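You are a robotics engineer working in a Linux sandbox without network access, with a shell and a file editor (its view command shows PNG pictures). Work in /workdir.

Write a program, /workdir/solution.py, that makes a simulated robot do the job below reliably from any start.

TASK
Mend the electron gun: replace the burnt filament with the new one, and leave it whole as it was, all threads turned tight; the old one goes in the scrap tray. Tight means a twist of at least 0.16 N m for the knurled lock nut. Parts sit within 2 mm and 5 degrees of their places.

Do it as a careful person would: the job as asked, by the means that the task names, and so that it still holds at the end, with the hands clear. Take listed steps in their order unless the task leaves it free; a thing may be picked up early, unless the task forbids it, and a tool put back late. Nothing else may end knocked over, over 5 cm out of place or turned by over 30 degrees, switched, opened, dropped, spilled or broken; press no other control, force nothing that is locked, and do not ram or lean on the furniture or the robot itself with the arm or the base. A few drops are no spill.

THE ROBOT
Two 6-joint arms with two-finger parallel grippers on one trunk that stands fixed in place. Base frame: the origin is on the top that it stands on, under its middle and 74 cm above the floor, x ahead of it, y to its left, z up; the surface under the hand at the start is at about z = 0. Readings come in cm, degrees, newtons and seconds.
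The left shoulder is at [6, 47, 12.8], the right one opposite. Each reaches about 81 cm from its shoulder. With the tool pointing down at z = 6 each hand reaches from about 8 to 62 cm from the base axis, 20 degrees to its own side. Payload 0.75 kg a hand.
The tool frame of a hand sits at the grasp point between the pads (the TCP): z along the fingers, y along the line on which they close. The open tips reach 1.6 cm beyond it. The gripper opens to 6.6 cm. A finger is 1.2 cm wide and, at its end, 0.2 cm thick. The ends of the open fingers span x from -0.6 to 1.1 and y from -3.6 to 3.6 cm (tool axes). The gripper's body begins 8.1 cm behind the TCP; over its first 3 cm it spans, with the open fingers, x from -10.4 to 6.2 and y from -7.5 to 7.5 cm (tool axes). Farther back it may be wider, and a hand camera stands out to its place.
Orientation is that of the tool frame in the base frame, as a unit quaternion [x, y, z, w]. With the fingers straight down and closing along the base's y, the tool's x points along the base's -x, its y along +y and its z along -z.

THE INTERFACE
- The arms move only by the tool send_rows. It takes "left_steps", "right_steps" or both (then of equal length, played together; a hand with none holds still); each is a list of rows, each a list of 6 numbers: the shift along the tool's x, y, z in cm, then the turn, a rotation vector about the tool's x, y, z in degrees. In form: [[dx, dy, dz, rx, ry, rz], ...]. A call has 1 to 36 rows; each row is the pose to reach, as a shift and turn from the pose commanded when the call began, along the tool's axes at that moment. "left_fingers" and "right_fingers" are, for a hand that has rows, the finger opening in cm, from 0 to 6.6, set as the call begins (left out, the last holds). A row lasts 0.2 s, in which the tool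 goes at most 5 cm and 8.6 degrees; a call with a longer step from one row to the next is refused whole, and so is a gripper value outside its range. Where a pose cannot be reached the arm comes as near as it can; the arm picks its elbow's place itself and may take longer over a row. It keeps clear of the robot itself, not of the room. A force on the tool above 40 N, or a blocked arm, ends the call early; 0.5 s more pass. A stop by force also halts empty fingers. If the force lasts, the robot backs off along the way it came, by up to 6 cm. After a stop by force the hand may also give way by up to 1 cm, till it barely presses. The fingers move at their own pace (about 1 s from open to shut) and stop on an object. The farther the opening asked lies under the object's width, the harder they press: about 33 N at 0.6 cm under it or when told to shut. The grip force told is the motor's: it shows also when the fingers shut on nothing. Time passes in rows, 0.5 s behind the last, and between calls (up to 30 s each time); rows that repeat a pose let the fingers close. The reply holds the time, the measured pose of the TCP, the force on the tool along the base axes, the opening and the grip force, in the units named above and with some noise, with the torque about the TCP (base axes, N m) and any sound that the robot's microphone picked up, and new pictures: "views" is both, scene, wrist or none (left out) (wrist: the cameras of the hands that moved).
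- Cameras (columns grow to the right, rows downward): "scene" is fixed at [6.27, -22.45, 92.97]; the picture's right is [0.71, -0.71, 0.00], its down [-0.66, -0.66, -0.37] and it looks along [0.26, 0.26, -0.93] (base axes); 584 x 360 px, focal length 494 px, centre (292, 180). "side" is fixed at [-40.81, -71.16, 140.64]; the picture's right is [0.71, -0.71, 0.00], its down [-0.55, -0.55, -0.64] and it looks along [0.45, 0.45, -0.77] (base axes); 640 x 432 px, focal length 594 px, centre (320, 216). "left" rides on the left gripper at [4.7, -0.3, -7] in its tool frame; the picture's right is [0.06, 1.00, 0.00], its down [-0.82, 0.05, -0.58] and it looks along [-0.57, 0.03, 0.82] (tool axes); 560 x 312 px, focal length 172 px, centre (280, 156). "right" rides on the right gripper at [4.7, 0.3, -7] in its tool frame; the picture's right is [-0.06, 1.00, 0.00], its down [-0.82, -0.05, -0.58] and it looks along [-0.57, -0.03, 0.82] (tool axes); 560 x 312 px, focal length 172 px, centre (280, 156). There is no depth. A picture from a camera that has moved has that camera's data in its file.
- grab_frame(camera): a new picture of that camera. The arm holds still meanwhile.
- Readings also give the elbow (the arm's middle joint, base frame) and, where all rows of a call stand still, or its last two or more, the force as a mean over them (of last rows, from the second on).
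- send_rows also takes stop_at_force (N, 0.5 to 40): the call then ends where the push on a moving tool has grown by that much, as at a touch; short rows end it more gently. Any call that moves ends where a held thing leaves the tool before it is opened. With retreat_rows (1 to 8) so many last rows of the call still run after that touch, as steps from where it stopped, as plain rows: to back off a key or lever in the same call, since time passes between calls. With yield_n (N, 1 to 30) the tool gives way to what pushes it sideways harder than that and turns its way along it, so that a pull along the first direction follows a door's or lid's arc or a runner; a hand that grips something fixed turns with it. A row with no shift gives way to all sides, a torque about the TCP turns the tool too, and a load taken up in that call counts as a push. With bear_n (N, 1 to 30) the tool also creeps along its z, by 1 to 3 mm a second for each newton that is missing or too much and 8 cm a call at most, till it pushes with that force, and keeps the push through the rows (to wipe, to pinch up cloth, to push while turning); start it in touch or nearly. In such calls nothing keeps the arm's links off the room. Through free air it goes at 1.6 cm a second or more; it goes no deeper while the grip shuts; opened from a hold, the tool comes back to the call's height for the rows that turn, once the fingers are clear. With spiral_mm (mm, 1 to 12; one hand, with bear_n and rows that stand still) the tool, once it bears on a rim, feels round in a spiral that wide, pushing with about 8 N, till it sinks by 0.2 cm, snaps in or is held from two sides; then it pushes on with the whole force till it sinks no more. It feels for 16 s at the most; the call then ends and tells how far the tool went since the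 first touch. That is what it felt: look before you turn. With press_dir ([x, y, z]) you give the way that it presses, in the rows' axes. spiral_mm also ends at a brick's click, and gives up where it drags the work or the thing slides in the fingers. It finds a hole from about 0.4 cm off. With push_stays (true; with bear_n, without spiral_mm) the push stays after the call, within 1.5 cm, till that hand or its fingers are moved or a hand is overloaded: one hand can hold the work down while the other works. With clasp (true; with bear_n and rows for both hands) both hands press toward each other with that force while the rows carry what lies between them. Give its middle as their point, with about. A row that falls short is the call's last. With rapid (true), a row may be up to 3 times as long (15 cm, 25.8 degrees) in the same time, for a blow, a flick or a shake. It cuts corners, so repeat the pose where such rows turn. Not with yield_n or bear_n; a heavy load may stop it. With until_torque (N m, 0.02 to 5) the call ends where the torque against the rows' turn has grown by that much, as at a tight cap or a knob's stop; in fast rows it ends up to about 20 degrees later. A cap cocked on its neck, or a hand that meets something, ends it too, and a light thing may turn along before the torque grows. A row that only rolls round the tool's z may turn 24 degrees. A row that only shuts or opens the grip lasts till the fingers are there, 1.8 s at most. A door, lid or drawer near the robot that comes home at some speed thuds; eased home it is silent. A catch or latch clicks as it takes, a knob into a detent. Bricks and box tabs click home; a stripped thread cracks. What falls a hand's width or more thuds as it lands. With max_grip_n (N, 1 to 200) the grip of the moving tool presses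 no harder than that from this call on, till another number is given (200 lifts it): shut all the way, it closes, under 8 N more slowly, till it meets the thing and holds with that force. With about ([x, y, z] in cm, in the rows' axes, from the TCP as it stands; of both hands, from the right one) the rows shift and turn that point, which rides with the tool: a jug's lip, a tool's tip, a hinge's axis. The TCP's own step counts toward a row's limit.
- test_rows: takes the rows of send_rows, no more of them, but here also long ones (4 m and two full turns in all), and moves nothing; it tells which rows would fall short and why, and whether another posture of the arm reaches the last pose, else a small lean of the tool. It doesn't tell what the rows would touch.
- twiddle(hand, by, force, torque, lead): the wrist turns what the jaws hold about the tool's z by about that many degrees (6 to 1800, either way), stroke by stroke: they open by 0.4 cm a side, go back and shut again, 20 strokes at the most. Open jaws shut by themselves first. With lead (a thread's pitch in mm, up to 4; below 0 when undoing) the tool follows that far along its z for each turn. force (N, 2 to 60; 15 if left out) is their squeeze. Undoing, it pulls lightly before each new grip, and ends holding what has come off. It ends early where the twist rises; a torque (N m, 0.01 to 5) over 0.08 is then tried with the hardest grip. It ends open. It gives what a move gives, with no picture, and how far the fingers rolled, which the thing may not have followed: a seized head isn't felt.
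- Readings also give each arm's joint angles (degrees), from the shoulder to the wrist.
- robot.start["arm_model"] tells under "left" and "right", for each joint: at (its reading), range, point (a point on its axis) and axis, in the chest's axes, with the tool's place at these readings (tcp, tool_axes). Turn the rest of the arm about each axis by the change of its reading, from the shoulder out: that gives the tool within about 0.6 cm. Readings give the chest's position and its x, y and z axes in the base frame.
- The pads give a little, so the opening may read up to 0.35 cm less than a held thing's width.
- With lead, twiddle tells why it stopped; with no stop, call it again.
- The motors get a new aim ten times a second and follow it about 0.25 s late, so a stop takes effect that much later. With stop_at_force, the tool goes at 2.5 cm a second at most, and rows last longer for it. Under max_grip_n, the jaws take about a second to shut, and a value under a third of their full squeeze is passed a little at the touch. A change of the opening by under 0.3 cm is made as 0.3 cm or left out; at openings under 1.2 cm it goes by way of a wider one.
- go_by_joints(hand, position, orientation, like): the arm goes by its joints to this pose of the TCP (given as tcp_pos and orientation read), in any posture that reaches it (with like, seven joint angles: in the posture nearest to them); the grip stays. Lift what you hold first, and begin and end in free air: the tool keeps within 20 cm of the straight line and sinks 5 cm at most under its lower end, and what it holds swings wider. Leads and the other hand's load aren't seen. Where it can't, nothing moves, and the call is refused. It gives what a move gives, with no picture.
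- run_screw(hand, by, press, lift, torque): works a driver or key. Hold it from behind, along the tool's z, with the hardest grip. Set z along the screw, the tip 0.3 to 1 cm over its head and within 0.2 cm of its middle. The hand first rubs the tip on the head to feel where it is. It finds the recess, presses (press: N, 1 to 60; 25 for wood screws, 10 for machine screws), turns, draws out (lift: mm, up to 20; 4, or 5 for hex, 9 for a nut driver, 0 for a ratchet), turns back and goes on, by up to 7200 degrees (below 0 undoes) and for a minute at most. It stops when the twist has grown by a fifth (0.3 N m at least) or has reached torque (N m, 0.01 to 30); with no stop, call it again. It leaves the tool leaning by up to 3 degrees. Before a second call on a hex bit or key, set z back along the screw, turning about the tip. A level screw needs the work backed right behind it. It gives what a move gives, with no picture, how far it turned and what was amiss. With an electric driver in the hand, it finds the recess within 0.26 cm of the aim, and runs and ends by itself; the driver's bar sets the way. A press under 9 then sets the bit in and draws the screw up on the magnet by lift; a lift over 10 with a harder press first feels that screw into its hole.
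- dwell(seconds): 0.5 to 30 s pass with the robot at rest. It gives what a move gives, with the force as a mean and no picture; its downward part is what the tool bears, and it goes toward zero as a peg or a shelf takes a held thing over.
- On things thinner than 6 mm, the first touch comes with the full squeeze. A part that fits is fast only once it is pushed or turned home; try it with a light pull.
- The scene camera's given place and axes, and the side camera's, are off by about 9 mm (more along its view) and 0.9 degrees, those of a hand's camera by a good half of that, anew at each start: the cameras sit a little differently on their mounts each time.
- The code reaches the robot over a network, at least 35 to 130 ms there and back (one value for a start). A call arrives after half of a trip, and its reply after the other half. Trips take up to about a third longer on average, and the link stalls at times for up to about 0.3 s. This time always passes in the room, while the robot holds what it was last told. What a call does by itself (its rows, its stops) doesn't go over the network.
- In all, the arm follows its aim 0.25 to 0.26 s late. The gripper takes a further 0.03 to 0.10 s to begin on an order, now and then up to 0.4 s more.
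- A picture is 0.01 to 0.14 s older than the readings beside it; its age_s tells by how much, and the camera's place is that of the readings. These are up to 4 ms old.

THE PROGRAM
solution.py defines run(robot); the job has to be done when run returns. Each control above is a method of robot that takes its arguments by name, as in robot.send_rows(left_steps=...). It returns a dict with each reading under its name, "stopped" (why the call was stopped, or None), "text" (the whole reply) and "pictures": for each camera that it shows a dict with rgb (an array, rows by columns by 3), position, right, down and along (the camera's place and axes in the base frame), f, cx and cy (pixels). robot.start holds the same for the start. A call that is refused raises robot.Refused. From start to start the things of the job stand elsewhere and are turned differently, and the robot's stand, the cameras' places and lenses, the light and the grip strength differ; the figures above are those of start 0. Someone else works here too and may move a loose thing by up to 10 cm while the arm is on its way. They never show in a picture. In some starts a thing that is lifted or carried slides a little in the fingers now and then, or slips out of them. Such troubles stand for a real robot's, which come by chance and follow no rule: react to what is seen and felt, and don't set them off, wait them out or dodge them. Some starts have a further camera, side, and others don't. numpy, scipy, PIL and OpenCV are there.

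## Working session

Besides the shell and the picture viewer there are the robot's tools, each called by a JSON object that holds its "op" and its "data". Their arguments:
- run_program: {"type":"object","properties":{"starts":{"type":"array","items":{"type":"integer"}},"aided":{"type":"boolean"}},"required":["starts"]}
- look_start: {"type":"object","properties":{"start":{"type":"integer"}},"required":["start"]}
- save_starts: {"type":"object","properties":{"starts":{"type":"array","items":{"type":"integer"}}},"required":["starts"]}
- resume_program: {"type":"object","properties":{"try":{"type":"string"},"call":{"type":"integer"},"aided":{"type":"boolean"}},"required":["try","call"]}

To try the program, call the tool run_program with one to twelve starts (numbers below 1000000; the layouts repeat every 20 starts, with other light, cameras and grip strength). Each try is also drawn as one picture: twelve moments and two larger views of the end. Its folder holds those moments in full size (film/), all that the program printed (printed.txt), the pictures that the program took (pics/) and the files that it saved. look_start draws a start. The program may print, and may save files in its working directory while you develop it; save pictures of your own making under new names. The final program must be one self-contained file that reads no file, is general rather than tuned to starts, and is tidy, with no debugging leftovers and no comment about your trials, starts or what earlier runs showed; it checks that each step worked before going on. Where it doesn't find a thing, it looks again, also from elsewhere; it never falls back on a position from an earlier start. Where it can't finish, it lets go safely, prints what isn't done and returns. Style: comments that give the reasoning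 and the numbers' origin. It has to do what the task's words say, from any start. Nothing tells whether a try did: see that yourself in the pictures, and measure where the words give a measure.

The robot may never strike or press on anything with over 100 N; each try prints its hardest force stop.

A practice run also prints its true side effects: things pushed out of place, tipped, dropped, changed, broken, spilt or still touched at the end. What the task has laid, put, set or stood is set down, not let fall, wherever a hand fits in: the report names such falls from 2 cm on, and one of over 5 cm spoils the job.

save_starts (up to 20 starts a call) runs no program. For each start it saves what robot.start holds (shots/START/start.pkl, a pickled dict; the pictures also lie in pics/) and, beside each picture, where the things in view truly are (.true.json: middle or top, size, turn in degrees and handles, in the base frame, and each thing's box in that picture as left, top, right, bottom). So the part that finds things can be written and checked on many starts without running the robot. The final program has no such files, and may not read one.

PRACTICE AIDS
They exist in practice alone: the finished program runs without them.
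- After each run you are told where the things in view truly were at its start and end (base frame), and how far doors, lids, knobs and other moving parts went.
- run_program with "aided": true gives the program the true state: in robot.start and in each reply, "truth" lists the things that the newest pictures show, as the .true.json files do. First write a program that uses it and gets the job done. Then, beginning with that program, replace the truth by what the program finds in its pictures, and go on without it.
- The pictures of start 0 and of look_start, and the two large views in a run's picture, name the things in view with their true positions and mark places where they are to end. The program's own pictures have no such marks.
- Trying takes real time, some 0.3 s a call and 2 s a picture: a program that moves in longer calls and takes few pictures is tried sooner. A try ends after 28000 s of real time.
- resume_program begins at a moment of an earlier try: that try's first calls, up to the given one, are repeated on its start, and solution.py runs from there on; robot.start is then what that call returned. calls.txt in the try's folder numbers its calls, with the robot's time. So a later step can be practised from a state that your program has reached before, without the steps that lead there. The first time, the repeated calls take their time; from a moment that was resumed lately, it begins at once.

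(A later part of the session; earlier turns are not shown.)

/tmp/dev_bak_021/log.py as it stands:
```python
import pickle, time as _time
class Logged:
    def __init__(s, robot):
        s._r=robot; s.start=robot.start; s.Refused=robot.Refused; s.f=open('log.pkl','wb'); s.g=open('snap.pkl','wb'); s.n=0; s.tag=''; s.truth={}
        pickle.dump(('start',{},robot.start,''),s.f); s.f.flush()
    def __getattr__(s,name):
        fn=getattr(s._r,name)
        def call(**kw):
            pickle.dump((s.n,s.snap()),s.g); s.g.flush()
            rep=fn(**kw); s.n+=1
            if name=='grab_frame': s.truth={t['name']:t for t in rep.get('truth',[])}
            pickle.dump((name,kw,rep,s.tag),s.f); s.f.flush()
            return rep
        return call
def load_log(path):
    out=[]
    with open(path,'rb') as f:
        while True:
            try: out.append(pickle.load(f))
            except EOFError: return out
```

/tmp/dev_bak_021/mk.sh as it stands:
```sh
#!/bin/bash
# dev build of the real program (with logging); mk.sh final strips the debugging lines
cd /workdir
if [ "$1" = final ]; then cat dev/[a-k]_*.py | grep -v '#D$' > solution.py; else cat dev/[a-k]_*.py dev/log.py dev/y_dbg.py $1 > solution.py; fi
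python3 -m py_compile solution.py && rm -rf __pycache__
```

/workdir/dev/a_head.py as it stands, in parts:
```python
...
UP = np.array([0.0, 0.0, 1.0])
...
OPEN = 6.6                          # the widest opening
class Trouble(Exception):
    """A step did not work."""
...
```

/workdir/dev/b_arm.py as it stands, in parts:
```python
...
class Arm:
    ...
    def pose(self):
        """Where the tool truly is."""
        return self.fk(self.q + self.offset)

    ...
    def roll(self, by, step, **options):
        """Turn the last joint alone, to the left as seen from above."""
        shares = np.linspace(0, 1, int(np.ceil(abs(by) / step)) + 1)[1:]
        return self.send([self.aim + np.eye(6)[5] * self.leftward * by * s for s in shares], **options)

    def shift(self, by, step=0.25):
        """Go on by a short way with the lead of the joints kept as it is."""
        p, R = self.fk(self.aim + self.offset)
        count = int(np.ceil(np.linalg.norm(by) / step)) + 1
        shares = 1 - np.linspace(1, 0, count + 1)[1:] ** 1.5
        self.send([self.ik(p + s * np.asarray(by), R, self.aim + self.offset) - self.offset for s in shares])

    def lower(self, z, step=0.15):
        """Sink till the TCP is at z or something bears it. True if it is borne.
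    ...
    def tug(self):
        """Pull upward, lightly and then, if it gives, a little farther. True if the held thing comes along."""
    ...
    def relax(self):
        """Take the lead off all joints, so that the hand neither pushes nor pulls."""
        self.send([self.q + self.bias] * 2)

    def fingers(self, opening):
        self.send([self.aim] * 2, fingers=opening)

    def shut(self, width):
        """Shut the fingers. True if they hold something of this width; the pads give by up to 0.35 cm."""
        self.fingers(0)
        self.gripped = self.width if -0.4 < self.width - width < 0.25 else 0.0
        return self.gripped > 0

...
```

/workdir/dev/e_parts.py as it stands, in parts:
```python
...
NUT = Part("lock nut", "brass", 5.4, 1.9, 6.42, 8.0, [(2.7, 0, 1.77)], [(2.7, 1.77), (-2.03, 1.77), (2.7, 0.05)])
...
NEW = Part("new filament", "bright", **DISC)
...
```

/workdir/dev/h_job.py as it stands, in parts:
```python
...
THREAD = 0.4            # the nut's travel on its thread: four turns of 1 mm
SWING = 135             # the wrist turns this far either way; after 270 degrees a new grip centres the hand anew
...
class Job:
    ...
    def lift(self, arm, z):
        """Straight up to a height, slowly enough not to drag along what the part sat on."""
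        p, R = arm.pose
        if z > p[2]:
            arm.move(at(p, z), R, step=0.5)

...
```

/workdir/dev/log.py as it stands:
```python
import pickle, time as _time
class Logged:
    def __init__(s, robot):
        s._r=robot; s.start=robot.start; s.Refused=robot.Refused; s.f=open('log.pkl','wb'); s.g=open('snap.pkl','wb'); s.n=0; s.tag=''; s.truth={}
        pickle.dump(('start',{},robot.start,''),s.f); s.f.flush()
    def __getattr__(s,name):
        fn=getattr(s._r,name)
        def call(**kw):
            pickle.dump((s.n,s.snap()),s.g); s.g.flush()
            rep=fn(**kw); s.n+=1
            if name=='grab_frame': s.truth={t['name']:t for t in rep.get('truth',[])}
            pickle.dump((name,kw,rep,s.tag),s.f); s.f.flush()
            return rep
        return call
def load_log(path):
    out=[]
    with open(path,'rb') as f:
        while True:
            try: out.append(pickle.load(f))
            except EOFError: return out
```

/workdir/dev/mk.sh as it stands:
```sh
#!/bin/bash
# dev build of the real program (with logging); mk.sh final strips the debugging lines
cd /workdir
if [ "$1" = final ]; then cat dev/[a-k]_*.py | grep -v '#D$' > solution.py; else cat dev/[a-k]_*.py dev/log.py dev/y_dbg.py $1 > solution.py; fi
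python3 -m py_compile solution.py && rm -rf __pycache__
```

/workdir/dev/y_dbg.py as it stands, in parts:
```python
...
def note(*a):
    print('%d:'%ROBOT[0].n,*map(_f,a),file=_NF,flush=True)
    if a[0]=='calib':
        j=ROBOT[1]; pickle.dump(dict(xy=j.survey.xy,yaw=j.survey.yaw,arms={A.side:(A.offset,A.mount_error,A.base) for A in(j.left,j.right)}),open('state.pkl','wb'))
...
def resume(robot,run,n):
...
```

{"op": "run_program", "data": {"starts": [0,1,2,3,4,5,6,7,8,9], "aided": true}}

```text
start 0: the program ran to its end; ended at 1180 s after 605 calls; force stops 0; side effects: none; picture: runs/022_start0/film.png
truly, at the start (base frame, cm): new filament middle [31.5, -6.7, 1.5], turned -143.0 degrees; dust cap middle [23.0, -0.5, 9.3], turned -90.0 degrees; knurled lock nut middle [23.0, -0.5, 7.3], turned -90.0 degrees; scrap top [36.1, 7.0, 0.4], turned -90.0 degrees; leaflet middle [55.2, -6.0, 13.3], turned -88.0 degrees; filament holder middle [24.0, 13.5, 0.8], turned -91.0 degrees; scrap tray middle [36.1, 7.0, 1.3], turned -90.0 degrees
truly, at the end (base frame, cm): new filament middle [23.0, -0.5, 7.9], turned -91.0 degrees; centring collar middle [21.3, -20.9, 0.8], turned -90.0 degrees; copper spacer middle [21.3, -20.9, 1.4], turned -90.0 degrees; grid cap middle [14.4, -13.5, 1.2], turned -88.0 degrees; dust cap middle [21.4, -13.4, 1.1], turned -90.0 degrees; knurled lock nut middle [28.6, -13.6, 0.9], turned -116.0 degrees; burnt filament middle [36.1, 6.7, 1.9], turned -130.0 degrees; scrap top [36.1, 6.9, 0.4], turned -90.0 degrees; filament holder middle [24.0, 13.5, 0.8], turned -91.0 degrees; scrap tray middle [36.1, 6.9, 1.3], turned -90.0 degrees; curing box door middle [45.7, 73.9, 25.2], turned to 0.0 degrees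 (shut 0.0, open 110.0); curing box middle [35.1, 77.0, 24.5], turned 90.0 degrees
truly, parts that move: curing box door turns from 0 (shut) to 110 (open) degrees: 0 at the start, 0 to 0 on the way, 0 at the end
Hitch: the new filament does not sit right.
Hitch: the new filament was not found.
Hitch: the new filament was not found.
Hitch: the new filament was not found.
Hitch: the new filament was not found.
Hitch: the new filament was not found.
Stopped, as the new filament was not found. Not done: fit the new filament; fit the centring collar; fit the grid cap; fit the lock nut; fit the dust cap.

start 1: the program ran to its end; ended at 1343 s after 702 calls; force stops 0; side effects: none; picture: runs/022_start1/film.png
truly, at the start (base frame, cm): new filament middle [32.3, -2.4, 1.5], turned -5.0 degrees; dust cap middle [23.0, -0.5, 9.3], turned -90.0 degrees; knurled lock nut middle [23.0, -0.5, 7.3], turned -90.0 degrees; scrap top [36.0, 22.6, 0.4], turned -84.0 degrees; leaflet middle [53.5, -10.6, 13.3], turned -84.0 degrees; filament holder middle [23.1, 17.3, 0.8], turned -82.0 degrees; scrap tray middle [36.0, 22.6, 1.3], turned -84.0 degrees
truly, at the end (base frame, cm): new filament middle [23.0, -0.5, 7.9], turned -95.0 degrees; dust cap middle [23.0, -0.5, 9.2], turned -91.0 degrees; knurled lock nut middle [23.0, -0.5, 7.2], turned -122.0 degrees; burnt filament middle [35.9, 22.0, 1.9], turned -87.0 degrees; scrap top [36.0, 22.6, 0.4], turned -84.0 degrees; filament holder middle [23.1, 17.3, 0.8], turned -82.0 degrees; scrap tray middle [36.0, 22.6, 1.3], turned -84.0 degrees; curing box door middle [45.7, 73.9, 25.2], turned to 0.0 degrees (shut 0.0, open 110.0); curing box middle [35.1, 77.0, 24.5], turned 90.0 degrees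; leaflet middle [53.5, -10.6, 13.3], turned -84.0 degrees
truly, parts that move: curing box door turns from 0 (shut) to 110 (open) degrees: 0 at the start, 0 to 0 on the way, 0 at the end
Hitch: the new filament is no longer where it was.
The gun is mended.

start 2: the program ran to its end; ended at 2845 s after 1553 calls; force stops 0; side effects: none; picture: runs/022_start2/film.png
truly, at the start (base frame, cm): new filament middle [9.1, 3.9, 1.5], turned 164.0 degrees; dust cap middle [18.0, -0.5, 9.3], turned -90.0 degrees; knurled lock nut middle [18.0, -0.5, 7.3], turned -90.0 degrees; scrap top [31.4, 17.1, 0.4], turned -76.0 degrees; leaflet middle [41.1, -12.7, 13.3], turned -91.0 degrees; scrap tray middle [31.4, 17.1, 1.3], turned -76.0 degrees; filament holder middle [19.7, 18.4, 0.8], turned -114.0 degrees
truly, at the end (base frame, cm): new filament middle [18.0, -0.5, 7.9], turned -90.0 degrees; dust cap middle [17.9, -0.4, 9.3], turned -90.0 degrees; knurled lock nut middle [18.0, -0.5, 7.3], turned -148.0 degrees; burnt filament middle [31.4, 17.1, 1.9], turned -90.0 degrees; scrap top [31.4, 17.1, 0.4], turned -76.0 degrees; filament holder middle [19.7, 18.4, 0.8], turned -114.0 degrees; scrap tray middle [31.4, 17.1, 1.3], turned -76.0 degrees; leaflet middle [41.1, -12.7, 13.3], turned -91.0 degrees; curing box door middle [40.7, 73.9, 25.2], turned to 0.0 degrees (shut 0.0, open 110.0); curing box middle [30.1, 77.0, 24.5], turned 90.0 degrees
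truly, parts that move: curing box door turns from 0 (shut) to 110 (open) degrees: 0 at the start, 0 to 0 on the way, 0 at the end
Hitch: the new filament does not go into its place.
Hitch: the new filament does not go into its place.
Hitch: the new filament does not go into its place.
Hitch: the part left the left hand.
Hitch: the dust cap does not sit right.
The gun is mended.

start 3: the program ran to its end; ended at 1458 s after 727 calls; force stops 0; side effects: none; picture: runs/022_start3/film.png
truly, at the start (base frame, cm): new filament middle [15.7, -0.7, 1.3], turned 89.0 degrees; dust cap middle [23.0, -0.5, 9.3], turned -90.0 degrees; knurled lock nut middle [23.0, -0.5, 7.3], turned -90.0 degrees; scrap top [35.0, 17.4, 0.4], turned -90.0 degrees; scrap tray middle [35.0, 17.4, 1.3], turned -90.0 degrees; filament holder middle [25.3, 17.7, 0.8], turned -109.0 degrees; leaflet middle [53.5, 2.8, 13.3], turned -96.0 degrees
truly, at the end (base frame, cm): new filament middle [23.0, -0.5, 7.9], turned 85.0 degrees; dust cap middle [23.0, -0.5, 9.2], turned -90.0 degrees; knurled lock nut middle [23.0, -0.5, 7.2], turned -62.0 degrees; burnt filament middle [34.9, 17.0, 1.9], turned -89.0 degrees; scrap top [35.0, 17.4, 0.4], turned -90.0 degrees; filament holder middle [25.3, 17.7, 0.8], turned -109.0 degrees; scrap tray middle [35.0, 17.4, 1.3], turned -90.0 degrees; curing box door middle [45.7, 73.9, 25.2], turned to 0.0 degrees (shut 0.0, open 110.0); curing box middle [35.1, 77.0, 24.5], turned 90.0 degrees
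truly, parts that move: curing box door turns from 0 (shut) to 110 (open) degrees: 0 at the start, 0 to 0 on the way, 0 at the end
The gun is mended.

start 4: the program ran to its end; ended at 1568 s after 769 calls; force stops 0; side effects: none; picture: runs/022_start4/film.png
truly, at the start (base frame, cm): new filament middle [26.8, 3.9, 1.5], turned 146.0 degrees; dust cap middle [18.0, -0.5, 9.3], turned -90.0 degrees; knurled lock nut middle [18.0, -0.5, 7.3], turned -90.0 degrees; scrap top [36.4, 17.1, 0.4], turned -108.0 degrees; leaflet middle [46.3, -14.1, 13.3], turned -82.0 degrees; filament holder middle [21.2, 16.7, 0.8], turned -91.0 degrees; scrap tray middle [36.4, 17.1, 1.3], turned -108.0 degrees
truly, at the end (base frame, cm): new filament middle [18.0, -0.5, 7.9], turned 91.0 degrees; centring collar middle [18.0, -0.5, 8.0], turned -90.0 degrees; copper spacer middle [18.0, -0.5, 8.7], turned -90.0 degrees; grid cap middle [18.0, -0.6, 8.5], turned -70.0 degrees; dust cap middle [18.0, -0.6, 9.3], turned -90.0 degrees; knurled lock nut middle [18.0, -0.5, 7.3], turned -126.0 degrees; burnt filament middle [37.6, 16.6, 1.7], turned -89.0 degrees; scrap top [36.4, 17.1, 0.4], turned -108.0 degrees; filament holder middle [21.2, 16.7, 0.8], turned -91.0 degrees; scrap tray middle [36.4, 17.1, 1.3], turned -108.0 degrees; leaflet middle [46.3, -14.1, 13.3], turned -82.0 degrees; curing box door middle [40.7, 73.9, 25.2], turned to 0.0 degrees (shut 0.0, open 110.0); curing box middle [30.1, 77.0, 24.5], turned 90.0 degrees
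truly, parts that move: curing box door turns from 0 (shut) to 110 (open) degrees: 0 at the start, 0 to 0 on the way, 0 at the end
Hitch: the part left the right hand.
Hitch: the new filament does not sit right.
The gun is mended.

start 5: the program ran to its end; ended at 462 s after 236 calls; force stops 0; side effects: none; picture: runs/022_start5/film.png
truly, at the start (base frame, cm): new filament middle [17.3, -5.2, 1.5], turned -43.0 degrees; dust cap middle [23.0, 4.5, 9.3], turned -90.0 degrees; knurled lock nut middle [23.0, 4.5, 7.3], turned -90.0 degrees; scrap top [12.8, 21.0, 0.4], turned -95.0 degrees; leaflet middle [45.4, 12.3, 13.3], turned -72.0 degrees; filament holder middle [24.5, 21.1, 0.8], turned -102.0 degrees; scrap tray middle [12.8, 21.0, 1.3], turned -95.0 degrees
truly, at the end (base frame, cm): new filament middle [17.3, -5.2, 1.5], turned -43.0 degrees; dust cap middle [23.0, 4.5, 9.3], turned -90.0 degrees; knurled lock nut middle [23.0, 4.5, 7.3], turned -90.0 degrees; scrap top [12.8, 21.0, 0.4], turned -95.0 degrees; filament holder middle [24.5, 21.1, 0.8], turned -102.0 degrees; scrap tray middle [12.8, 21.0, 1.3], turned -95.0 degrees; leaflet middle [45.4, 12.3, 13.3], turned -72.0 degrees
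Hitch: the right arm cannot reach [24.1  4.7 14. ].
Hitch: the right arm cannot reach [23.7  4.7 14. ].
Hitch: the right arm cannot reach [23.7  4.7 14. ].
Hitch: the right arm cannot reach [23.5  4.6 14. ].
Hitch: the right arm cannot reach [23.8  4.8 14. ].
Hitch: the right arm cannot reach [23.7  4.7 14. ].
Stopped, as the right arm cannot reach [23.7  4.7 14. ]. Not done: measure the gun's place; take off the dust cap; take off the lock nut; take off the grid cap; take off the centring collar; put the burnt filament in the scrap tray; fit the new filament; fit the centring collar; fit the grid cap; fit the lock nut; fit the dust cap.

start 6: the program ran to its end; ended at 1112 s after 564 calls; force stops 0; side effects: none; picture: runs/022_start6/film.png
truly, at the start (base frame, cm): new filament middle [27.1, -3.3, 2.5], turned -25.0 degrees; dust cap middle [23.0, -0.5, 9.3], turned -90.0 degrees; knurled lock nut middle [23.0, -0.5, 7.3], turned -90.0 degrees; scrap top [31.8, 16.3, 0.4], turned -85.0 degrees; scrap tray middle [31.8, 16.3, 1.3], turned -85.0 degrees; filament holder middle [21.8, 19.6, 0.8], turned -95.0 degrees; leaflet middle [53.7, 8.4, 13.3], turned -88.0 degrees
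truly, at the end (base frame, cm): new filament middle [23.0, -0.5, 7.9], turned -90.0 degrees; centring collar middle [21.9, -21.0, 0.8], turned -91.0 degrees; copper spacer middle [21.9, -21.0, 1.4], turned -91.0 degrees; grid cap middle [14.5, -13.3, 1.2], turned -90.0 degrees; dust cap middle [21.7, -13.3, 1.1], turned -91.0 degrees; knurled lock nut middle [29.0, -14.6, 0.9], turned 157.0 degrees; burnt filament middle [32.3, 15.8, 1.9], turned -89.0 degrees; scrap top [31.8, 16.3, 0.4], turned -85.0 degrees; filament holder middle [21.8, 19.6, 0.8], turned -95.0 degrees; scrap tray middle [31.8, 16.3, 1.3], turned -85.0 degrees
Hitch: the new filament does not sit right.
Hitch: the new filament is no longer where it was.
Hitch: the new filament was not found.
Hitch: the new filament does not sit right.
Hitch: the new filament was not found.
Hitch: the new filament was not found.
Stopped, as the new filament was not found. Not done: fit the new filament; fit the centring collar; fit the grid cap; fit the lock nut; fit the dust cap.

start 7: the program ran to its end; ended at 1379 s after 723 calls; force stops 0; side effects: none; picture: runs/022_start7/film.png
truly, at the start (base frame, cm): new filament middle [20.4, 8.1, 1.5], turned -45.0 degrees; dust cap middle [23.0, -0.5, 9.3], turned -90.0 degrees; knurled lock nut middle [23.0, -0.5, 7.3], turned -90.0 degrees; scrap top [36.0, 12.2, 0.4], turned -84.0 degrees; scrap tray middle [36.0, 12.2, 1.3], turned -84.0 degrees; filament holder middle [23.3, 16.6, 0.8], turned -122.0 degrees; leaflet middle [54.2, 4.1, 13.3], turned -87.0 degrees
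truly, at the end (base frame, cm): new filament middle [23.0, -0.5, 7.9], turned -89.0 degrees; centring collar middle [23.0, -0.5, 8.0], turned -91.0 degrees; copper spacer middle [22.9, -0.4, 8.7], turned -91.0 degrees; dust cap middle [22.9, -0.4, 9.3], turned -90.0 degrees; knurled lock nut middle [23.0, -0.5, 7.3], turned 61.0 degrees; burnt filament middle [35.9, 12.0, 1.9], turned -139.0 degrees; scrap top [36.0, 12.2, 0.4], turned -84.0 degrees; filament holder middle [23.3, 16.6, 0.8], turned -122.0 degrees; scrap tray middle [36.0, 12.2, 1.3], turned -84.0 degrees; curing box door middle [45.7, 73.9, 25.2], turned to 0.0 degrees (shut 0.0, open 110.0); curing box middle [35.1, 77.0, 24.5], turned 90.0 degrees
truly, parts that move: curing box door turns from 0 (shut) to 110 (open) degrees: 0 at the start, 0 to 0 on the way, 0 at the end
Hitch: the grid cap is no longer where it was.
Hitch: the dust cap does not sit right.
The gun is mended.

start 8: the program ran to its end; ended at 466 s after 236 calls; force stops 0; side effects: none; picture: runs/022_start8/film.png
truly, at the start (base frame, cm): new filament middle [25.3, -5.2, 1.5], turned -163.0 degrees; dust cap middle [23.0, 4.5, 9.3], turned -90.0 degrees; knurled lock nut middle [23.0, 4.5, 7.3], turned -90.0 degrees; scrap top [33.5, 21.1, 0.4], turned 88.0 degrees; scrap tray middle [33.5, 21.1, 1.3], turned 88.0 degrees; leaflet middle [52.4, 2.5, 13.3], turned -91.0 degrees; filament holder middle [15.2, 13.4, 0.8], turned -105.0 degrees
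truly, at the end (base frame, cm): new filament middle [25.3, -5.2, 1.5], turned -163.0 degrees; dust cap middle [23.0, 4.5, 9.3], turned -90.0 degrees; knurled lock nut middle [23.0, 4.5, 7.3], turned -90.0 degrees; scrap top [33.5, 21.1, 0.4], turned 88.0 degrees; scrap tray middle [33.5, 21.1, 1.3], turned 88.0 degrees; filament holder middle [15.2, 13.4, 0.8], turned -105.0 degrees
Hitch: the right arm cannot reach [23.4  4.2 14. ].
Hitch: the right arm cannot reach [22.9  4.2 14. ].
Hitch: the right arm cannot reach [23.3  4.3 14. ].
Hitch: the right arm cannot reach [22.7  4.1 14. ].
Hitch: the right arm cannot reach [23.   4.2 14. ].
Hitch: the right arm cannot reach [22.9  4.  14. ].
Stopped, as the right arm cannot reach [22.9  4.  14. ]. Not done: measure the gun's place; take off the dust cap; take off the lock nut; take off the grid cap; take off the centring collar; put the burnt filament in the scrap tray; fit the new filament; fit the centring collar; fit the grid cap; fit the lock nut; fit the dust cap.

start 9: the program ran to its end; ended at 635 s after 354 calls; force stops 0; side effects: none; picture: runs/022_start9/film.png
truly, at the start (base frame, cm): new filament middle [11.2, 12.9, 1.3], turned -180.0 degrees; dust cap middle [23.0, -0.5, 9.3], turned -90.0 degrees; knurled lock nut middle [23.0, -0.5, 7.3], turned -90.0 degrees; scrap top [34.8, 15.8, 0.4], turned 77.0 degrees; leaflet middle [53.2, -2.8, 13.3], turned -92.0 degrees; scrap tray middle [34.8, 15.8, 1.3], turned 77.0 degrees; filament holder middle [23.1, 20.7, 0.8], turned -106.0 degrees; curing box door middle [45.7, 73.9, 25.2], turned to 0.0 degrees (shut 0.0, open 110.0)
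truly, at the end (base frame, cm): new filament middle [16.2, 12.2, 1.3], turned 106.0 degrees; centring collar middle [21.4, -20.7, 0.8], turned -90.0 degrees; copper spacer middle [21.4, -20.7, 1.4], turned -90.0 degrees; grid cap middle [14.3, -13.2, 1.2], turned -87.0 degrees; dust cap middle [21.4, -13.1, 1.1], turned -90.0 degrees; knurled lock nut middle [28.6, -13.3, 0.9], turned -114.0 degrees; burnt filament middle [34.7, 15.5, 1.9], turned -101.0 degrees; scrap top [34.8, 15.8, 0.4], turned 77.0 degrees; filament holder middle [23.1, 20.7, 0.8], turned -106.0 degrees; scrap tray middle [34.8, 15.8, 1.3], turned 77.0 degrees; curing box door middle [45.7, 73.9, 25.2], turned to 0.0 degrees (shut 0.0, open 110.0); curing box middle [35.1, 77.0, 24.5], turned 90.0 degrees
truly, parts that move: curing box door turns from 0 (shut) to 110 (open) degrees: 0 at the start, 0 to 0 on the way, 0 at the end
Hitch: the left arm cannot reach [27.5 -1.3 11.6].
Hitch: the left arm cannot reach [27.5 -1.3 11.6].
Hitch: the left arm cannot reach [27.5 -1.3 11.6].
Hitch: the left arm cannot reach [27.5 -1.3 11.6].
Hitch: the left arm cannot reach [27.5 -1.3 11.6].
Hitch: the left arm cannot reach [27.5 -1.3 11.6].
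Stopped, as the left arm cannot reach [27.5 -1.3 11.6]. Not done: fit the new filament; fit the centring collar; fit the grid cap; fit the lock nut; fit the dust cap.
```

```bash
cd /workdir && for s in 1 2 3 4 7; do echo == $s; awk '/== fit the lock nut/,/== fit the dust/' runs/022_start$s/notes.txt | grep -v "examined\|pre \|regrip\|^[0-9]*: hold\|target" | sed 's/T .*nut/T nut/' | cut -c1-620; done
```

```text
== 1
502: == fit the lock nut
516: gripped lock nut miss [0.00 0.12 0.04] w 5.28 in hand [-0.09 -0.03 1.85] [0.36 -0.49 -0.10] 0.12 0.96
555: lowered lock nut off [0.00 0.00] miss [-0.01 0.03] 7 True [0.02 0.06 -0.06] yaw 0
555:        2.91/-0.02/-0.4 2.84/0.06/2.4 2.61/-0.02/-1.4 2.58/0.10/-0.9 2.57/0.24/0.7 2.11/-0.07/-2.9 2.06/0.03/-0.4 2.05/0.17/1.5 1.79/0.06/-0.5 1.68/0.10/-0.1 1.25/-0.18/-2.2 1.09/-0.18/-2.4 1.07/-0.06/3.0 1.06/0.08/1.6 1.05/0.22/3.5 0.68/-0.00/0.1 0.63/0.10/2.1 0.59/0.21/0.8 0.19/-0.04/0.6 0.17/0.09/-0.1 -0.05/0.02/0.3 -0.05/0.17/3.3 -0.05/0.32/5.9 -0.06/0.46/2.2 -0.06/0.62/6.6
561:   turned 63.40
561:   T nut [23.0, -0.5, 7.7] y98.0 t0;
568:   turned 333.30
568:   T nut [23.0, -0.5, 7.6] y-168.0 t0;
575:   turned 603.50
575:   T nut [23.0, -0.5, 7.5] y-77.0 t0;
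582:   turned 873.20
582:   T nut [23.0, -0.5, 7.5] y14.0 t0;
589:   turned 1142.90
589:   T nut [23.0, -0.5, 7.4] y104.0 t0;
596:   turned 1412.20
596:   T nut [23.0, -0.5, 7.3] y-166.0 t0;
603:   turned 1681.90
603:   T nut [23.0, -0.5, 7.2] y-76.0 t0;
604:   stop stopped in row 10 (right hand): the torque grew by the amount asked; the commanded pose is
637: tight 0.15 63/0.00 168/0.02 272/-0.06 333/0.00 438/0.00 542/0.00 603/-0.03 708/-0.02 813/0.02 873/0.02 977/-0.03 1083/-0.01 1143/-0.02 1247/0.00 1353/-0.03 1412/0.00 1516/0.03 1622/-0.01 1682/0.02 1705/-0.43 1705/-0.13 1705/0.00 1706/0.26 1706/0.20 1707/0.29 1708/0.23 1708/0.31 1709/0.30 1710/0.27 1711/0.32 1711/0.25 1712/0.31 1713/0.31 1713/0.16 1714/0.31 1715/0.26 1715/0.31 1716/0.28 1717/0.29 1718/0.31 1718/0.29 1719/0.31 1720/0.29 1720/0.27 1721/0.29 1722/0.22 1722/0.23 1723/0.34 1723/0.36 1724/0.28 1725/0.37 1726/0.34 1726/0.39
646: on gun? lock nut [-0.05 -0.06 0.06] 1.48 0.69 True
646:   T nut [23.0, -0.5, 7.2] y-122.0 t0;
646: == fit the dust cap
== 2
1330: == fit the lock nut
1346: gripped lock nut miss [0.10 0.08 -0.02] w 5.18 in hand [0.08 0.08 1.85] [-0.03 -0.24 -0.06] -0.20 0.96
1373: lowered lock nut off [0.00 0.00] miss [0.00 0.03] 4 True [0.02 0.11 1.15] yaw -0
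1373:        2.82/-0.10/0.1 2.82/0.05/1.1 2.43/-0.19/-1.6 2.31/-0.16/-1.5 2.29/-0.03/0.8 2.27/0.10/0.4 1.84/-0.18/-2.6 1.75/-0.12/-1.8 1.73/0.01/0.8 1.28/-0.29/-2.7 1.25/-0.17/-1.3 1.24/-0.03/0.4 1.21/0.09/1.7 1.15/0.18/1.7 1.15/0.33/3.8 1.15/0.49/7.1
1403: lowered lock nut off [0.00 -0.03] miss [-0.02 -0.01] 2 True [0.03 -0.01 0.01] yaw -0
1403:        2.76/-0.13/-0.6 2.67/-0.07/0.2 2.39/-0.20/-0.7 2.32/-0.12/-0.2 2.24/-0.05/0.3 1.82/-0.32/-2.3 1.82/-0.18/-0.9 1.79/-0.05/0.4 1.66/-0.03/-0.5 1.58/0.04/1.1 1.13/-0.26/-2.4 1.12/-0.12/-0.1 0.97/-0.12/1.1 0.93/-0.02/1.4 0.56/-0.23/-1.0 0.54/-0.10/-1.3 0.45/-0.04/0.6 0.37/0.03/1.3 0.03/-0.16/-3.0 0.03/-0.01/2.9 0.03/0.14/4.0 0.02/0.28/4.8 0.01/0.42/3.3
1409:   turned 60.10
1409:   T nut [18.0, -0.5, 7.7] y167.0 t0;
1416:   turned 329.70
1416:   T nut [18.0, -0.5, 7.6] y-104.0 t0;
1423:   turned 598.90
1423:   T nut [18.0, -0.5, 7.5] y-14.0 t0;
1430:   turned 868.10
1430:   T nut [18.0, -0.5, 7.5] y76.0 t0;
1437:   turned 1138.00
1437:   T nut [18.0, -0.5, 7.4] y165.0 t0;
1444:   turned 1407.50
1444:   T nut [18.0, -0.5, 7.3] y-103.0 t0;
1445:   stop stopped in row 15 (right hand): the torque grew by the amount asked; the commanded pose is
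1450: tight 0.15 60/0.01 165/-0.02 269/0.00 330/-0.04 434/0.02 539/-0.04 599/0.04 703/0.03 808/0.00 868/0.00 973/0.01 1077/0.00 1138/-0.02 1242/0.00 1347/-0.03 1408/0.00 1450/-0.38 1450/-0.19 1450/0.12 1450/0.26 1451/0.29 1452/0.52
1458: on gun? lock nut [-0.04 0.00 -0.01] 1.07 0.75 True
1458:   T nut [18.0, -0.5, 7.3] y-148.0 t0;
1458: == fit the dust cap
== 3
507: == fit the lock nut
523: gripped lock nut miss [-0.02 0.12 0.01] w 5.15 in hand [-0.03 -0.10 1.88] [0.04 -0.08 0.04] -0.22 0.96
563: lowered lock nut off [0.00 0.00] miss [0.03 0.07] 8 True [0.06 0.02 -0.05] yaw -0
563:        2.79/-0.05/-2.5 2.78/0.10/0.3 2.67/0.13/-1.2 2.53/0.14/1.3 2.51/0.27/1.7 2.14/0.05/-0.6 1.97/0.04/-0.5 1.96/0.18/-0.8 1.88/0.24/0.8 1.48/-0.01/-0.4 1.48/0.15/-0.8 1.44/0.26/0.9 1.06/0.02/-1.8 1.07/0.19/2.1 1.03/0.30/0.7 0.67/0.08/-1.0 0.65/0.21/-0.1 0.59/0.30/0.1 0.32/0.18/-1.2 0.25/0.26/0.0 0.18/0.35/2.5 -0.05/0.27/-1.1 -0.04/0.42/5.0 -0.05/0.56/2.5 -0.05/0.71/8.9
569:   turned 58.50
569:   T nut [23.0, -0.5, 7.7] y166.0 t0;
576:   turned 327.90
576:   T nut [23.0, -0.5, 7.6] y-104.0 t0;
583:   turned 597.60
583:   T nut [23.0, -0.5, 7.5] y-14.0 t0;
590:   turned 867.60
590:   T nut [23.0, -0.5, 7.5] y76.0 t0;
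597:   turned 1137.30
597:   T nut [23.0, -0.5, 7.4] y166.0 t0;
604:   turned 1406.10
604:   T nut [23.0, -0.5, 7.3] y-103.0 t0;
611:   turned 1675.60
611:   T nut [23.0, -0.5, 7.2] y-13.0 t0;
612:   stop stopped in row 8 (right hand): the torque grew by the amount asked; the commanded pose is 
660: tight 0.17 59/0.03 163/0.00 268/-0.01 328/0.00 432/-0.04 537/-0.02 598/0.00 702/0.04 807/-0.03 868/-0.04 972/0.02 1077/0.00 1137/0.02 1241/0.02 1347/-0.04 1406/-0.01 1510/0.01 1616/-0.01 1676/0.01 1694/-0.70 1693/-0.12 1693/-0.01 1694/0.25 1694/0.11 1695/0.19 1696/0.25 1696/0.26 1697/0.27 1698/0.18 1699/0.23 1699/0.31 1700/0.30 1701/0.24 1701/0.28 1702/0.29 1703/0.32 1703/0.13 1704/0.26 1705/0.29 1705/0.21 1706/0.22 1707/0.23 1707/0.28 1708/0.26 1709/0.23 1710/0.21 1710/0.28 1711/0.27 1712/0.29 1713/0.24 1713/0.27 1714/0.30 1715/0.27 1715/0.33 1716/0.31 1717/0.29 1718/0.29 1718/0.31 1719/0.27 1720/0.34 1720/
668: on gun? lock nut [0.02 -0.03 -0.09] 0.50 0.70 True
668:   T nut [23.0, -0.5, 7.2] y-62.0 t0;
668: == fit the dust cap
== 4
575: == fit the lock nut
591: gripped lock nut miss [0.10 -0.04 -0.12] w 5.33 in hand [0.09 -0.06 1.72] [0.06 -0.97 -0.23] -0.12 0.97
622: lowered lock nut off [0.00 0.00] miss [0.13 0.04] 8 True [0.21 0.12 1.05] yaw 0
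622:        2.89/0.00/-0.3 2.80/0.07/2.3 2.49/-0.09/-1.8 2.46/0.02/-0.4 2.39/0.10/1.6 2.21/0.07/1.6 1.72/-0.27/-1.3 1.71/-0.13/0.4 1.71/0.02/0.6 1.39/-0.15/-2.5 1.38/-0.01/0.8 1.13/-0.11/0.0 1.12/0.03/5.5 1.12/0.18/5.0 1.06/0.27/8.4 1.05/0.42/5.3
661: lowered lock nut off [-0.03 0.00] miss [0.00 0.10] 8 True [0.02 0.03 0.00] yaw 0
661:        2.94/0.06/-1.0 2.85/0.12/0.5 2.83/0.25/1.3 2.52/0.09/-0.9 2.49/0.21/2.2 2.05/-0.08/-2.1 2.04/0.06/0.5 1.93/0.09/-1.3 1.69/0.01/-1.0 1.67/0.14/-0.4 1.60/0.22/1.0 1.29/0.06/-0.4 1.17/0.09/0.5 1.17/0.24/4.6 1.16/0.38/4.2 0.66/0.03/-0.4 0.56/0.08/0.4 0.48/0.15/2.5 0.16/-0.02/-1.3 0.15/0.12/2.3 0.01/0.13/-0.8 0.01/0.28/3.3 0.01/0.43/4.6 0.01/0.58/4.9 0.00/0.72/4.9
667:   turned 58.30
667:   T nut [18.0, -0.5, 7.7] y175.0 t0;
674:   turned 328.30
674:   T nut [18.0, -0.5, 7.6] y-98.0 t0;
681:   turned 597.90
681:   T nut [18.0, -0.5, 7.5] y-10.0 t0;
688:   turned 867.60
688:   T nut [18.0, -0.5, 7.5] y79.0 t0;
695:   turned 1137.60
695:   T nut [18.0, -0.5, 7.4] y168.0 t0;
702:   turned 1407.10
702:   T nut [18.0, -0.5, 7.3] y-102.0 t0;
703:   stop stopped in row 11 (right hand): the torque grew by the amount asked; the commanded pose is
707: tight 0.14 58/0.02 163/0.00 268/-0.01 328/-0.01 433/0.02 538/-0.04 598/0.02 702/0.02 807/-0.05 868/-0.06 972/0.03 1077/0.00 1138/-0.03 1242/0.05 1347/0.00 1407/0.03 1433/-0.51 1433/-0.41 1433/0.06 1433/0.36 1433/0.53
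715: on gun? lock nut [-0.04 -0.01 0.05] 0.95 0.75 True
715:   T nut [18.0, -0.5, 7.3] y-126.0 t0;
715: == fit the dust cap
== 7
502: == fit the lock nut
518: gripped lock nut miss [-0.01 0.03 0.11] w 5.33 in hand [-0.10 0.06 1.90] [-0.36 -0.51 -0.19] -0.14 0.92
558: lowered lock nut off [0.00 0.00] miss [0.05 0.11] 8 True [0.12 -0.09 -0.06] yaw -0
558:        3.05/0.07/0.3 2.71/-0.13/-1.8 2.61/-0.08/-1.4 2.57/0.04/1.3 2.24/-0.14/-2.1 2.24/-0.00/-0.3 2.00/-0.09/-1.7 1.91/-0.03/-0.9 1.73/-0.06/-1.1 1.70/0.07/-0.6 1.27/-0.22/-3.4 1.23/-0.10/-2.0 1.14/-0.05/-1.1 1.14/0.11/1.8 0.75/-0.13/-3.7 0.69/-0.05/-0.5 0.62/0.03/-0.4 0.60/0.17/0.6 0.12/-0.17/-2.5 0.09/-0.04/-0.7 -0.04/-0.03/4.4 -0.05/0.11/-0.8 -0.06/0.25/5.1 -0.06/0.40/7.6 -0.06/0.55/10.8
564:   turned 65.50
564:   T nut [23.0, -0.5, 7.7] y-3.0 t0;
571:   turned 335.10
571:   T nut [23.0, -0.5, 7.6] y87.0 t0;
578:   turned 605.10
578:   T nut [23.0, -0.5, 7.5] y-179.0 t0;
585:   turned 874.80
585:   T nut [23.0, -0.5, 7.5] y-84.0 t0;
592:   turned 1144.00
592:   T nut [23.0, -0.5, 7.4] y9.0 t0;
599:   turned 1414.20
599:   T nut [23.0, -0.5, 7.3] y100.0 t0;
600:   stop stopped in row 13 (right hand): the torque grew by the amount asked; the commanded pose is
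611: tight 0.12 65/-0.01 170/0.03 275/-0.02 335/0.06 440/0.02 544/-0.02 605/-0.02 710/-0.01 814/0.00 875/0.00 979/0.03 1084/-0.03 1144/0.06 1248/0.03 1353/0.00 1414/-0.01 1448/-0.53 1448/-0.38 1448/0.03 1448/0.30 1449/0.32 1449/0.31 1450/0.30 1451/0.31 1452/0.30 1452/0.29 1453/0.30 1453/0.60
619: on gun? lock nut [0.07 -0.00 -0.06] 1.95 0.71 True
619:   T nut [23.0, -0.5, 7.3] y61.0 t0;
619: == fit the dust cap
```

```bash
cd /workdir
for s in 1 3 2 4 7; do echo == $s; grep "unscrew" runs/022_start$s/notes.txt | awk '{printf "%s:%s ", $3,$NF}'; echo; awk '/== fit the grid/,/== fit the lock/' runs/022_start$s/notes.txt | grep " T " | cut -c1-300;  awk '/== fit the lock nut/,/== fit the dust/' runs/022_start$s/notes.txt | grep "regrip" | cut -d' ' -f3-6 | tr '\n' ' '; echo; awk '/== fit the lock nut/,/== fit the dust/' runs/022_start$s/notes.txt | grep " T " | sed -n '1p;$p' | cut -c1-300; done
```

```text
== 1
0:0.01 1:0.00 2:0.01 3:0.01 4:0.01 5:0.03 6:0.31 
502:   T filament [23.0, -0.5, 7.9] y-91.0 t0; collar [22.9, -0.5, 8.0] y-88.0 t0; spacer [22.9, -0.4, 8.7] y-88.0 t0; cap [22.9, -0.5, 8.5] y-87.0 t0;
[0.31 0.06 8.63] 5.17 [0.19 0.03 8.64] 5.16 [0.24 0.07 8.62] 5.17 [0.11 0.00 8.63] 5.21 [0.14 0.01 8.76] 5.21 [0.14 0.02 8.76] 5.21 [0.14 0.05 8.78] 5.21 
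561:   T filament [23.0, -0.5, 7.9] y-91.0 t0; collar [22.9, -0.5, 8.0] y-88.0 t0; spacer [22.9, -0.4, 8.7] y-87.0 t0; cap [23.0, -0.5, 8.5] y-86.0 t0; nut [23.0, -0.5, 7.7] y98.0 t0;
646:   T filament [23.0, -0.5, 7.9] y-95.0 t0; collar [23.0, -0.5, 8.0] y-97.0 t0; spacer [22.9, -0.4, 8.7] y-103.0 t0; cap [23.0, -0.5, 8.5] y-107.0 t0; nut [23.0, -0.5, 7.2] y-122.0 t0;
== 3
0:0.01 1:0.00 2:0.01 3:0.01 4:0.01 5:0.43 
507:   T filament [23.0, -0.5, 7.9] y89.0 t0; collar [22.9, -0.5, 8.0] y-86.0 t0; spacer [22.9, -0.5, 8.7] y-86.0 t0; cap [22.8, -0.5, 8.5] y-86.0 t0;
[-0.09 0.04 8.69] 5.18 [0.01 0.08 8.78] 5.18 [-0.13 -0.00 8.75] 5.18 [-0.09 0.02 8.74] 5.18 [-0.15 0.00 8.73] 5.18 [-0.16 -0.01 8.74] 5.18 [-0.12 0.01 8.66] 5.18 
569:   T filament [23.0, -0.5, 7.9] y90.0 t0; collar [23.1, -0.5, 8.0] y-84.0 t0; spacer [23.1, -0.5, 8.7] y-84.0 t0; cap [23.0, -0.5, 8.5] y-83.0 t0; nut [23.0, -0.5, 7.7] y166.0 t0;
668:   T filament [23.0, -0.5, 7.9] y85.0 t0; collar [23.0, -0.5, 8.0] y-97.0 t0; spacer [23.0, -0.5, 8.7] y-106.0 t0; cap [23.0, -0.5, 8.5] y-113.0 t0; nut [23.0, -0.5, 7.2] y-62.0 t0;
== 2
0:0.01 1:0.01 2:0.01 3:0.00 4:0.02 5:0.41 
1330:   T filament [18.0, -0.5, 7.9] y-90.0 t0; collar [18.0, -0.5, 8.0] y-91.0 t0; spacer [18.0, -0.5, 8.7] y-91.0 t0; cap [18.0, -0.5, 8.5] y-90.0 t0;
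[0.12 0.04 8.76] 5.18 [0.12 0.02 8.73] 5.18 [0.11 0.02 8.70] 5.18 [0.08 0.01 8.74] 5.18 [0.14 0.05 8.79] 5.18 [0.17 0.07 8.77] 5.18 
1409:   T filament [18.0, -0.5, 7.9] y-90.0 t0; collar [18.0, -0.4, 8.0] y-92.0 t0; spacer [18.0, -0.4, 8.7] y-91.0 t0; cap [18.0, -0.5, 8.5] y-91.0 t0; nut [18.0, -0.5, 7.7] y167.0 t0;
1458:   T filament [18.0, -0.5, 7.9] y-90.0 t0; collar [18.0, -0.4, 8.0] y-92.0 t0; spacer [18.0, -0.4, 8.7] y-91.0 t0; cap [18.0, -0.5, 8.5] y-91.0 t0; nut [18.0, -0.5, 7.3] y-148.0 t0;
== 4
0:0.01 1:0.00 2:-0.00 3:0.00 4:0.01 5:0.33 
575:   T filament [18.0, -0.5, 7.9] y90.0 t0; collar [18.0, -0.6, 8.0] y-92.0 t0; spacer [18.1, -0.6, 8.7] y-92.0 t0; cap [18.1, -0.6, 8.5] y-74.0 t0;
[0.07 0.23 8.62] 5.26 [0.05 0.21 8.69] 5.22 [0.07 0.22 8.63] 5.18 [0.14 0.26 8.68] 5.18 [0.09 0.22 8.69] 5.18 [0.14 0.26 8.74] 5.18 
667:   T filament [18.0, -0.5, 7.9] y91.0 t0; collar [18.0, -0.5, 8.0] y-90.0 t0; spacer [18.0, -0.5, 8.7] y-90.0 t0; cap [18.0, -0.5, 8.5] y-70.0 t0; nut [18.0, -0.5, 7.7] y175.0 t0;
715:   T filament [18.0, -0.5, 7.9] y91.0 t0; collar [18.0, -0.5, 8.0] y-90.0 t0; spacer [18.0, -0.5, 8.7] y-90.0 t0; cap [18.0, -0.5, 8.5] y-70.0 t0; nut [18.0, -0.5, 7.3] y-126.0 t0;
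== 7
0:0.02 1:0.01 2:0.02 3:0.02 4:0.01 5:0.03 6:0.04 7:0.31 
502:   T filament [23.0, -0.5, 7.9] y-89.0 t0; collar [22.9, -0.5, 8.0] y-91.0 t0; spacer [22.9, -0.4, 8.7] y-91.0 t0; cap [22.9, -0.4, 8.5] y-87.0 t0;
[-0.00 -0.02 8.77] 5.36 [0.10 0.01 8.65] 5.33 [0.11 -0.00 8.58] 5.26 [-0.05 -0.04 8.54] 5.18 [0.17 0.05 8.61] 5.18 [0.06 -0.00 8.62] 5.18 
564:   T filament [23.0, -0.5, 7.9] y-89.0 t0; collar [23.0, -0.4, 8.0] y-91.0 t0; spacer [23.0, -0.4, 8.7] y-91.0 t0; cap [23.0, -0.5, 8.5] y-90.0 t0; nut [23.0, -0.5, 7.7] y-3.0 t0;
619:   T filament [23.0, -0.5, 7.9] y-89.0 t0; collar [23.0, -0.4, 8.0] y-91.0 t0; spacer [23.0, -0.4, 8.7] y-91.0 t0; cap [23.0, -0.5, 8.5] y-90.0 t0; nut [23.0, -0.5, 7.3] y61.0 t0;
```

```bash
cd /workdir && python3 - <<'E'
import sys,collections; sys.path.insert(0,'dev')
from log import *
for s in (1,3,2,4,7):
    L=load_log(f'runs/022_start{s}/log.pkl'); print('==',s)
    c=collections.defaultdict(list)
    for k,(n,kw,rep,t) in enumerate(L[1:],1):
        for l in rep['text'].split('\n'):
            if not l.startswith(('left','right','chest','t:','pic','camera')) and l.strip(): c[l[:70]].append(k)
    for l,ks in list(c.items())[:14]: print('  ',l,ks[:8])
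E
```

```text
== 1
   taken [3, 5, 7, 9, 11, 13, 15, 17]
   stopped in row 10 (right hand): the torque grew by the amount asked; t [604]
== 3
   taken [3, 5, 7, 9, 11, 13, 15, 17]
   stopped in row 8 (right hand): the torque grew by the amount asked; th [612]
== 2
   taken [3, 5, 7, 9, 11, 13, 15, 17]
   stopped in row 4 (left hand): the held thing left the tool; the comman [1166]
   stopped in row 15 (right hand): the torque grew by the amount asked; t [1445]
== 4
   taken [3, 5, 7, 9, 11, 13, 15, 17]
   stopped in row 7 (right hand): the held thing left the tool; the comma [212]
   stopped in row 11 (right hand): the torque grew by the amount asked; t [703]
== 7
   taken [3, 5, 7, 9, 11, 13, 15, 17]
   stopped in row 13 (right hand): the torque grew by the amount asked; t [600]
```

```bash
cd /workdir && cat > /tmp/x2.py <<'E'
def run(robot):
    robot=Logged(robot); j=resume(robot,'022_start1',555); arm=j.right
    def nut():
        r=robot.grab_frame(camera='right'); return [(t['centre'][2],t['yaw'],t.get('tilt')) for t in r['truth'] if t['name']=='knurled lock nut'][0]
    def regrip(w):
        arm.fingers(OPEN)
        low = NUT.seat + THREAD / 2 + NUT.grip - arm.pose[0][2]
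        if abs(low) > 0.3: arm.shift(UP * 0.7 * low)
        arm.roll(w - arm.wound, 20); arm.shut(NUT.width)
    def spin(total,step=12,**o):
        done=0; s=np.sign(total)
        while abs(total)-done>2:
            if s*arm.wound>SWING-5: regrip(-s*SWING)
            b=arm.wound; ok=arm.roll(s*min(abs(total)-done,SWING-s*b,step*35),step,**o); done+=abs(arm.wound-b)
            if not ok: return done,True
        return done,False
    def off():
        a=0
        while True:
            a+=spin(1350 if a==0 else 45)[0]
            t=nut()
            if arm.tug(): return a,t
            if a>2200: raise Trouble('x')
    for k,v in enumerate([0,0,1,2,3,0,1,2,3,1,2,3]):
        t0=nut(); z=arm.pose[0][2]; a=0
        if v!=1: arm.relax()
        if v==2: arm.roll(60,7)
        if v==3: regrip(SWING)
        if v==0: a+=spin(-60,3)[0]; regrip(SWING)
        if v in (1,2): a+=spin(-min(200,SWING+arm.wound),7)[0]; arm.relax()
        t1=nut()
        a+=spin(-(1380-a))[0]; t2=nut()
        b,stop=spin(-180,3,until_torque=0.18)
        t3=nut()
        note('variant',v,'z',z,t0,t1,t2,'total',a+b,stop,t3)
        note('  off',*off())
        # back to a wrist angle with room either way, then set it on again
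        arm.roll(60-arm.wound,12)
        arm.lower(7.0+1.2)
    arm.fingers(OPEN); j.held=None; j.lift(arm,14)
E
dev/mk.sh /tmp/x2.py
```

```text
(no output)
```

{"op": "resume_program", "data": {"try": "022_start1", "call": 555, "aided": true}}

```text
start 1: the program ran to its end; ended at 3080 s after 956 calls; force stops 0; side effects: none; picture: runs/023_start1/film.png
truly, at the start (base frame, cm): new filament middle [32.3, -2.4, 1.5], turned -5.0 degrees; dust cap middle [23.0, -0.5, 9.3], turned -90.0 degrees; knurled lock nut middle [23.0, -0.5, 7.3], turned -90.0 degrees; scrap top [36.0, 22.6, 0.4], turned -84.0 degrees; leaflet middle [53.5, -10.6, 13.3], turned -84.0 degrees; filament holder middle [23.1, 17.3, 0.8], turned -82.0 degrees; scrap tray middle [36.0, 22.6, 1.3], turned -84.0 degrees
truly, at the end (base frame, cm): new filament middle [23.0, -0.5, 7.9], turned -88.0 degrees; grid cap middle [23.0, -0.6, 8.5], turned -61.0 degrees; dust cap middle [21.8, -13.3, 1.1], turned -91.0 degrees; knurled lock nut middle [23.0, -0.5, 7.7], turned -1.0 degrees; burnt filament middle [35.9, 22.0, 1.9], turned -87.0 degrees; scrap top [36.0, 22.6, 0.4], turned -84.0 degrees; filament holder middle [23.1, 17.3, 0.8], turned -82.0 degrees; scrap tray middle [36.0, 22.6, 1.3], turned -84.0 degrees; leaflet middle [53.5, -10.6, 13.3], turned -84.0 degrees; curing box door middle [45.7, 73.9, 25.2], turned to 0.0 degrees (shut 0.0, open 110.0); curing box middle [35.1, 77.0, 24.5], turned 90.0 degrees
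truly, parts that move: curing box door turns from 0 (shut) to 110 (open) degrees: 0 at the start, 0 to 0 on the way, 0 at the end
```

```bash
cd /workdir && cat runs/023_start1/notes.txt
```

```text
587: variant 0 z 8.60 (7.7, 156.0, 0) (7.7, 101.0, 0) (7.3, -141.0, 0) total 1559.60 False (7.3, 38.0, 0)
637:   off 1572.60 (7.7, 175.0, 0)
678: variant 0 z 9.15 (8.3, -66.0, 1) (7.7, -116.0, 0) (7.3, 9.0, 0) total 1559.30 False (7.3, -172.0, 0)
722:   off 1527.60 (7.7, -79.0, 0)
763: variant 1 z 9.52 (8.6, 85.0, 2) (8.5, -110.0, 1) (7.4, 173.0, 0) total 1559.00 False (7.3, -3.0, 0)
796:   off 1393.90 (7.7, -111.0, 0)
837: variant 2 z 9.46 (8.5, 52.0, 4) (8.4, -87.0, 1) (7.4, 173.0, 0) total 1559.20 False (7.3, -9.0, 0)
861:   off 1349.20 (7.7, -94.0, 1)
900: variant 3 z 9.57 (8.7, 55.0, 5) (7.7, 52.0, 0) (7.3, 100.0, 0) total 1558.80 False (7.3, -81.0, 0)
948:   off 1571.70 (7.7, 56.0, 0)
988: variant 0 z 9.27 (8.3, -126.0, 6) (7.7, 176.0, 0) (7.3, -82.0, 0) total 1559.00 False (7.3, 98.0, 0)
1032:   off 1527.40 (7.7, -166.0, 1)
1072: variant 1 z 9.35 (8.5, -4.0, 7) (8.5, 163.0, 2) (7.4, 54.0, 0) total 1558.50 False (7.3, -124.0, 0)
1118:   off 1527.90 (8.4, -30.0, 7)
1158: variant 2 z 9.81 (9.0, -3.0, 8) (8.9, -142.0, 2) (7.5, 114.0, 0) total 1559.50 False (7.4, -67.0, 0)
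1182:   off 1349.60 (7.7, -152.0, 1)
1221: variant 3 z 9.36 (8.7, -2.0, 10) (7.7, -3.0, 0) (7.3, 41.0, 0) total 1558.90 False (7.3, -139.0, 0)
1269:   off 1572.60 (7.7, 1.0, 0)
1311: variant 1 z 9.46 (8.5, 178.0, 10) (8.5, -15.0, 5) (7.4, -127.0, 0) total 1558.40 False (7.3, 54.0, 0)
1347:   off 1437.60 (7.8, 59.0, 3)
1388: variant 2 z 9.42 (8.7, 179.0, 11) (8.8, 40.0, 5) (7.4, -63.0, 0) total 1558.60 False (7.3, 116.0, 0)
1412:   off 1349.20 (7.8, 32.0, 2)
1454: variant 3 z 9.24 (8.6, 179.0, 13) (7.7, 176.0, 0) (7.3, -140.0, 0) total 1558.90 False (7.3, 40.0, 0)
1503:   off 1571.50 (7.7, -180.0, 1)
```

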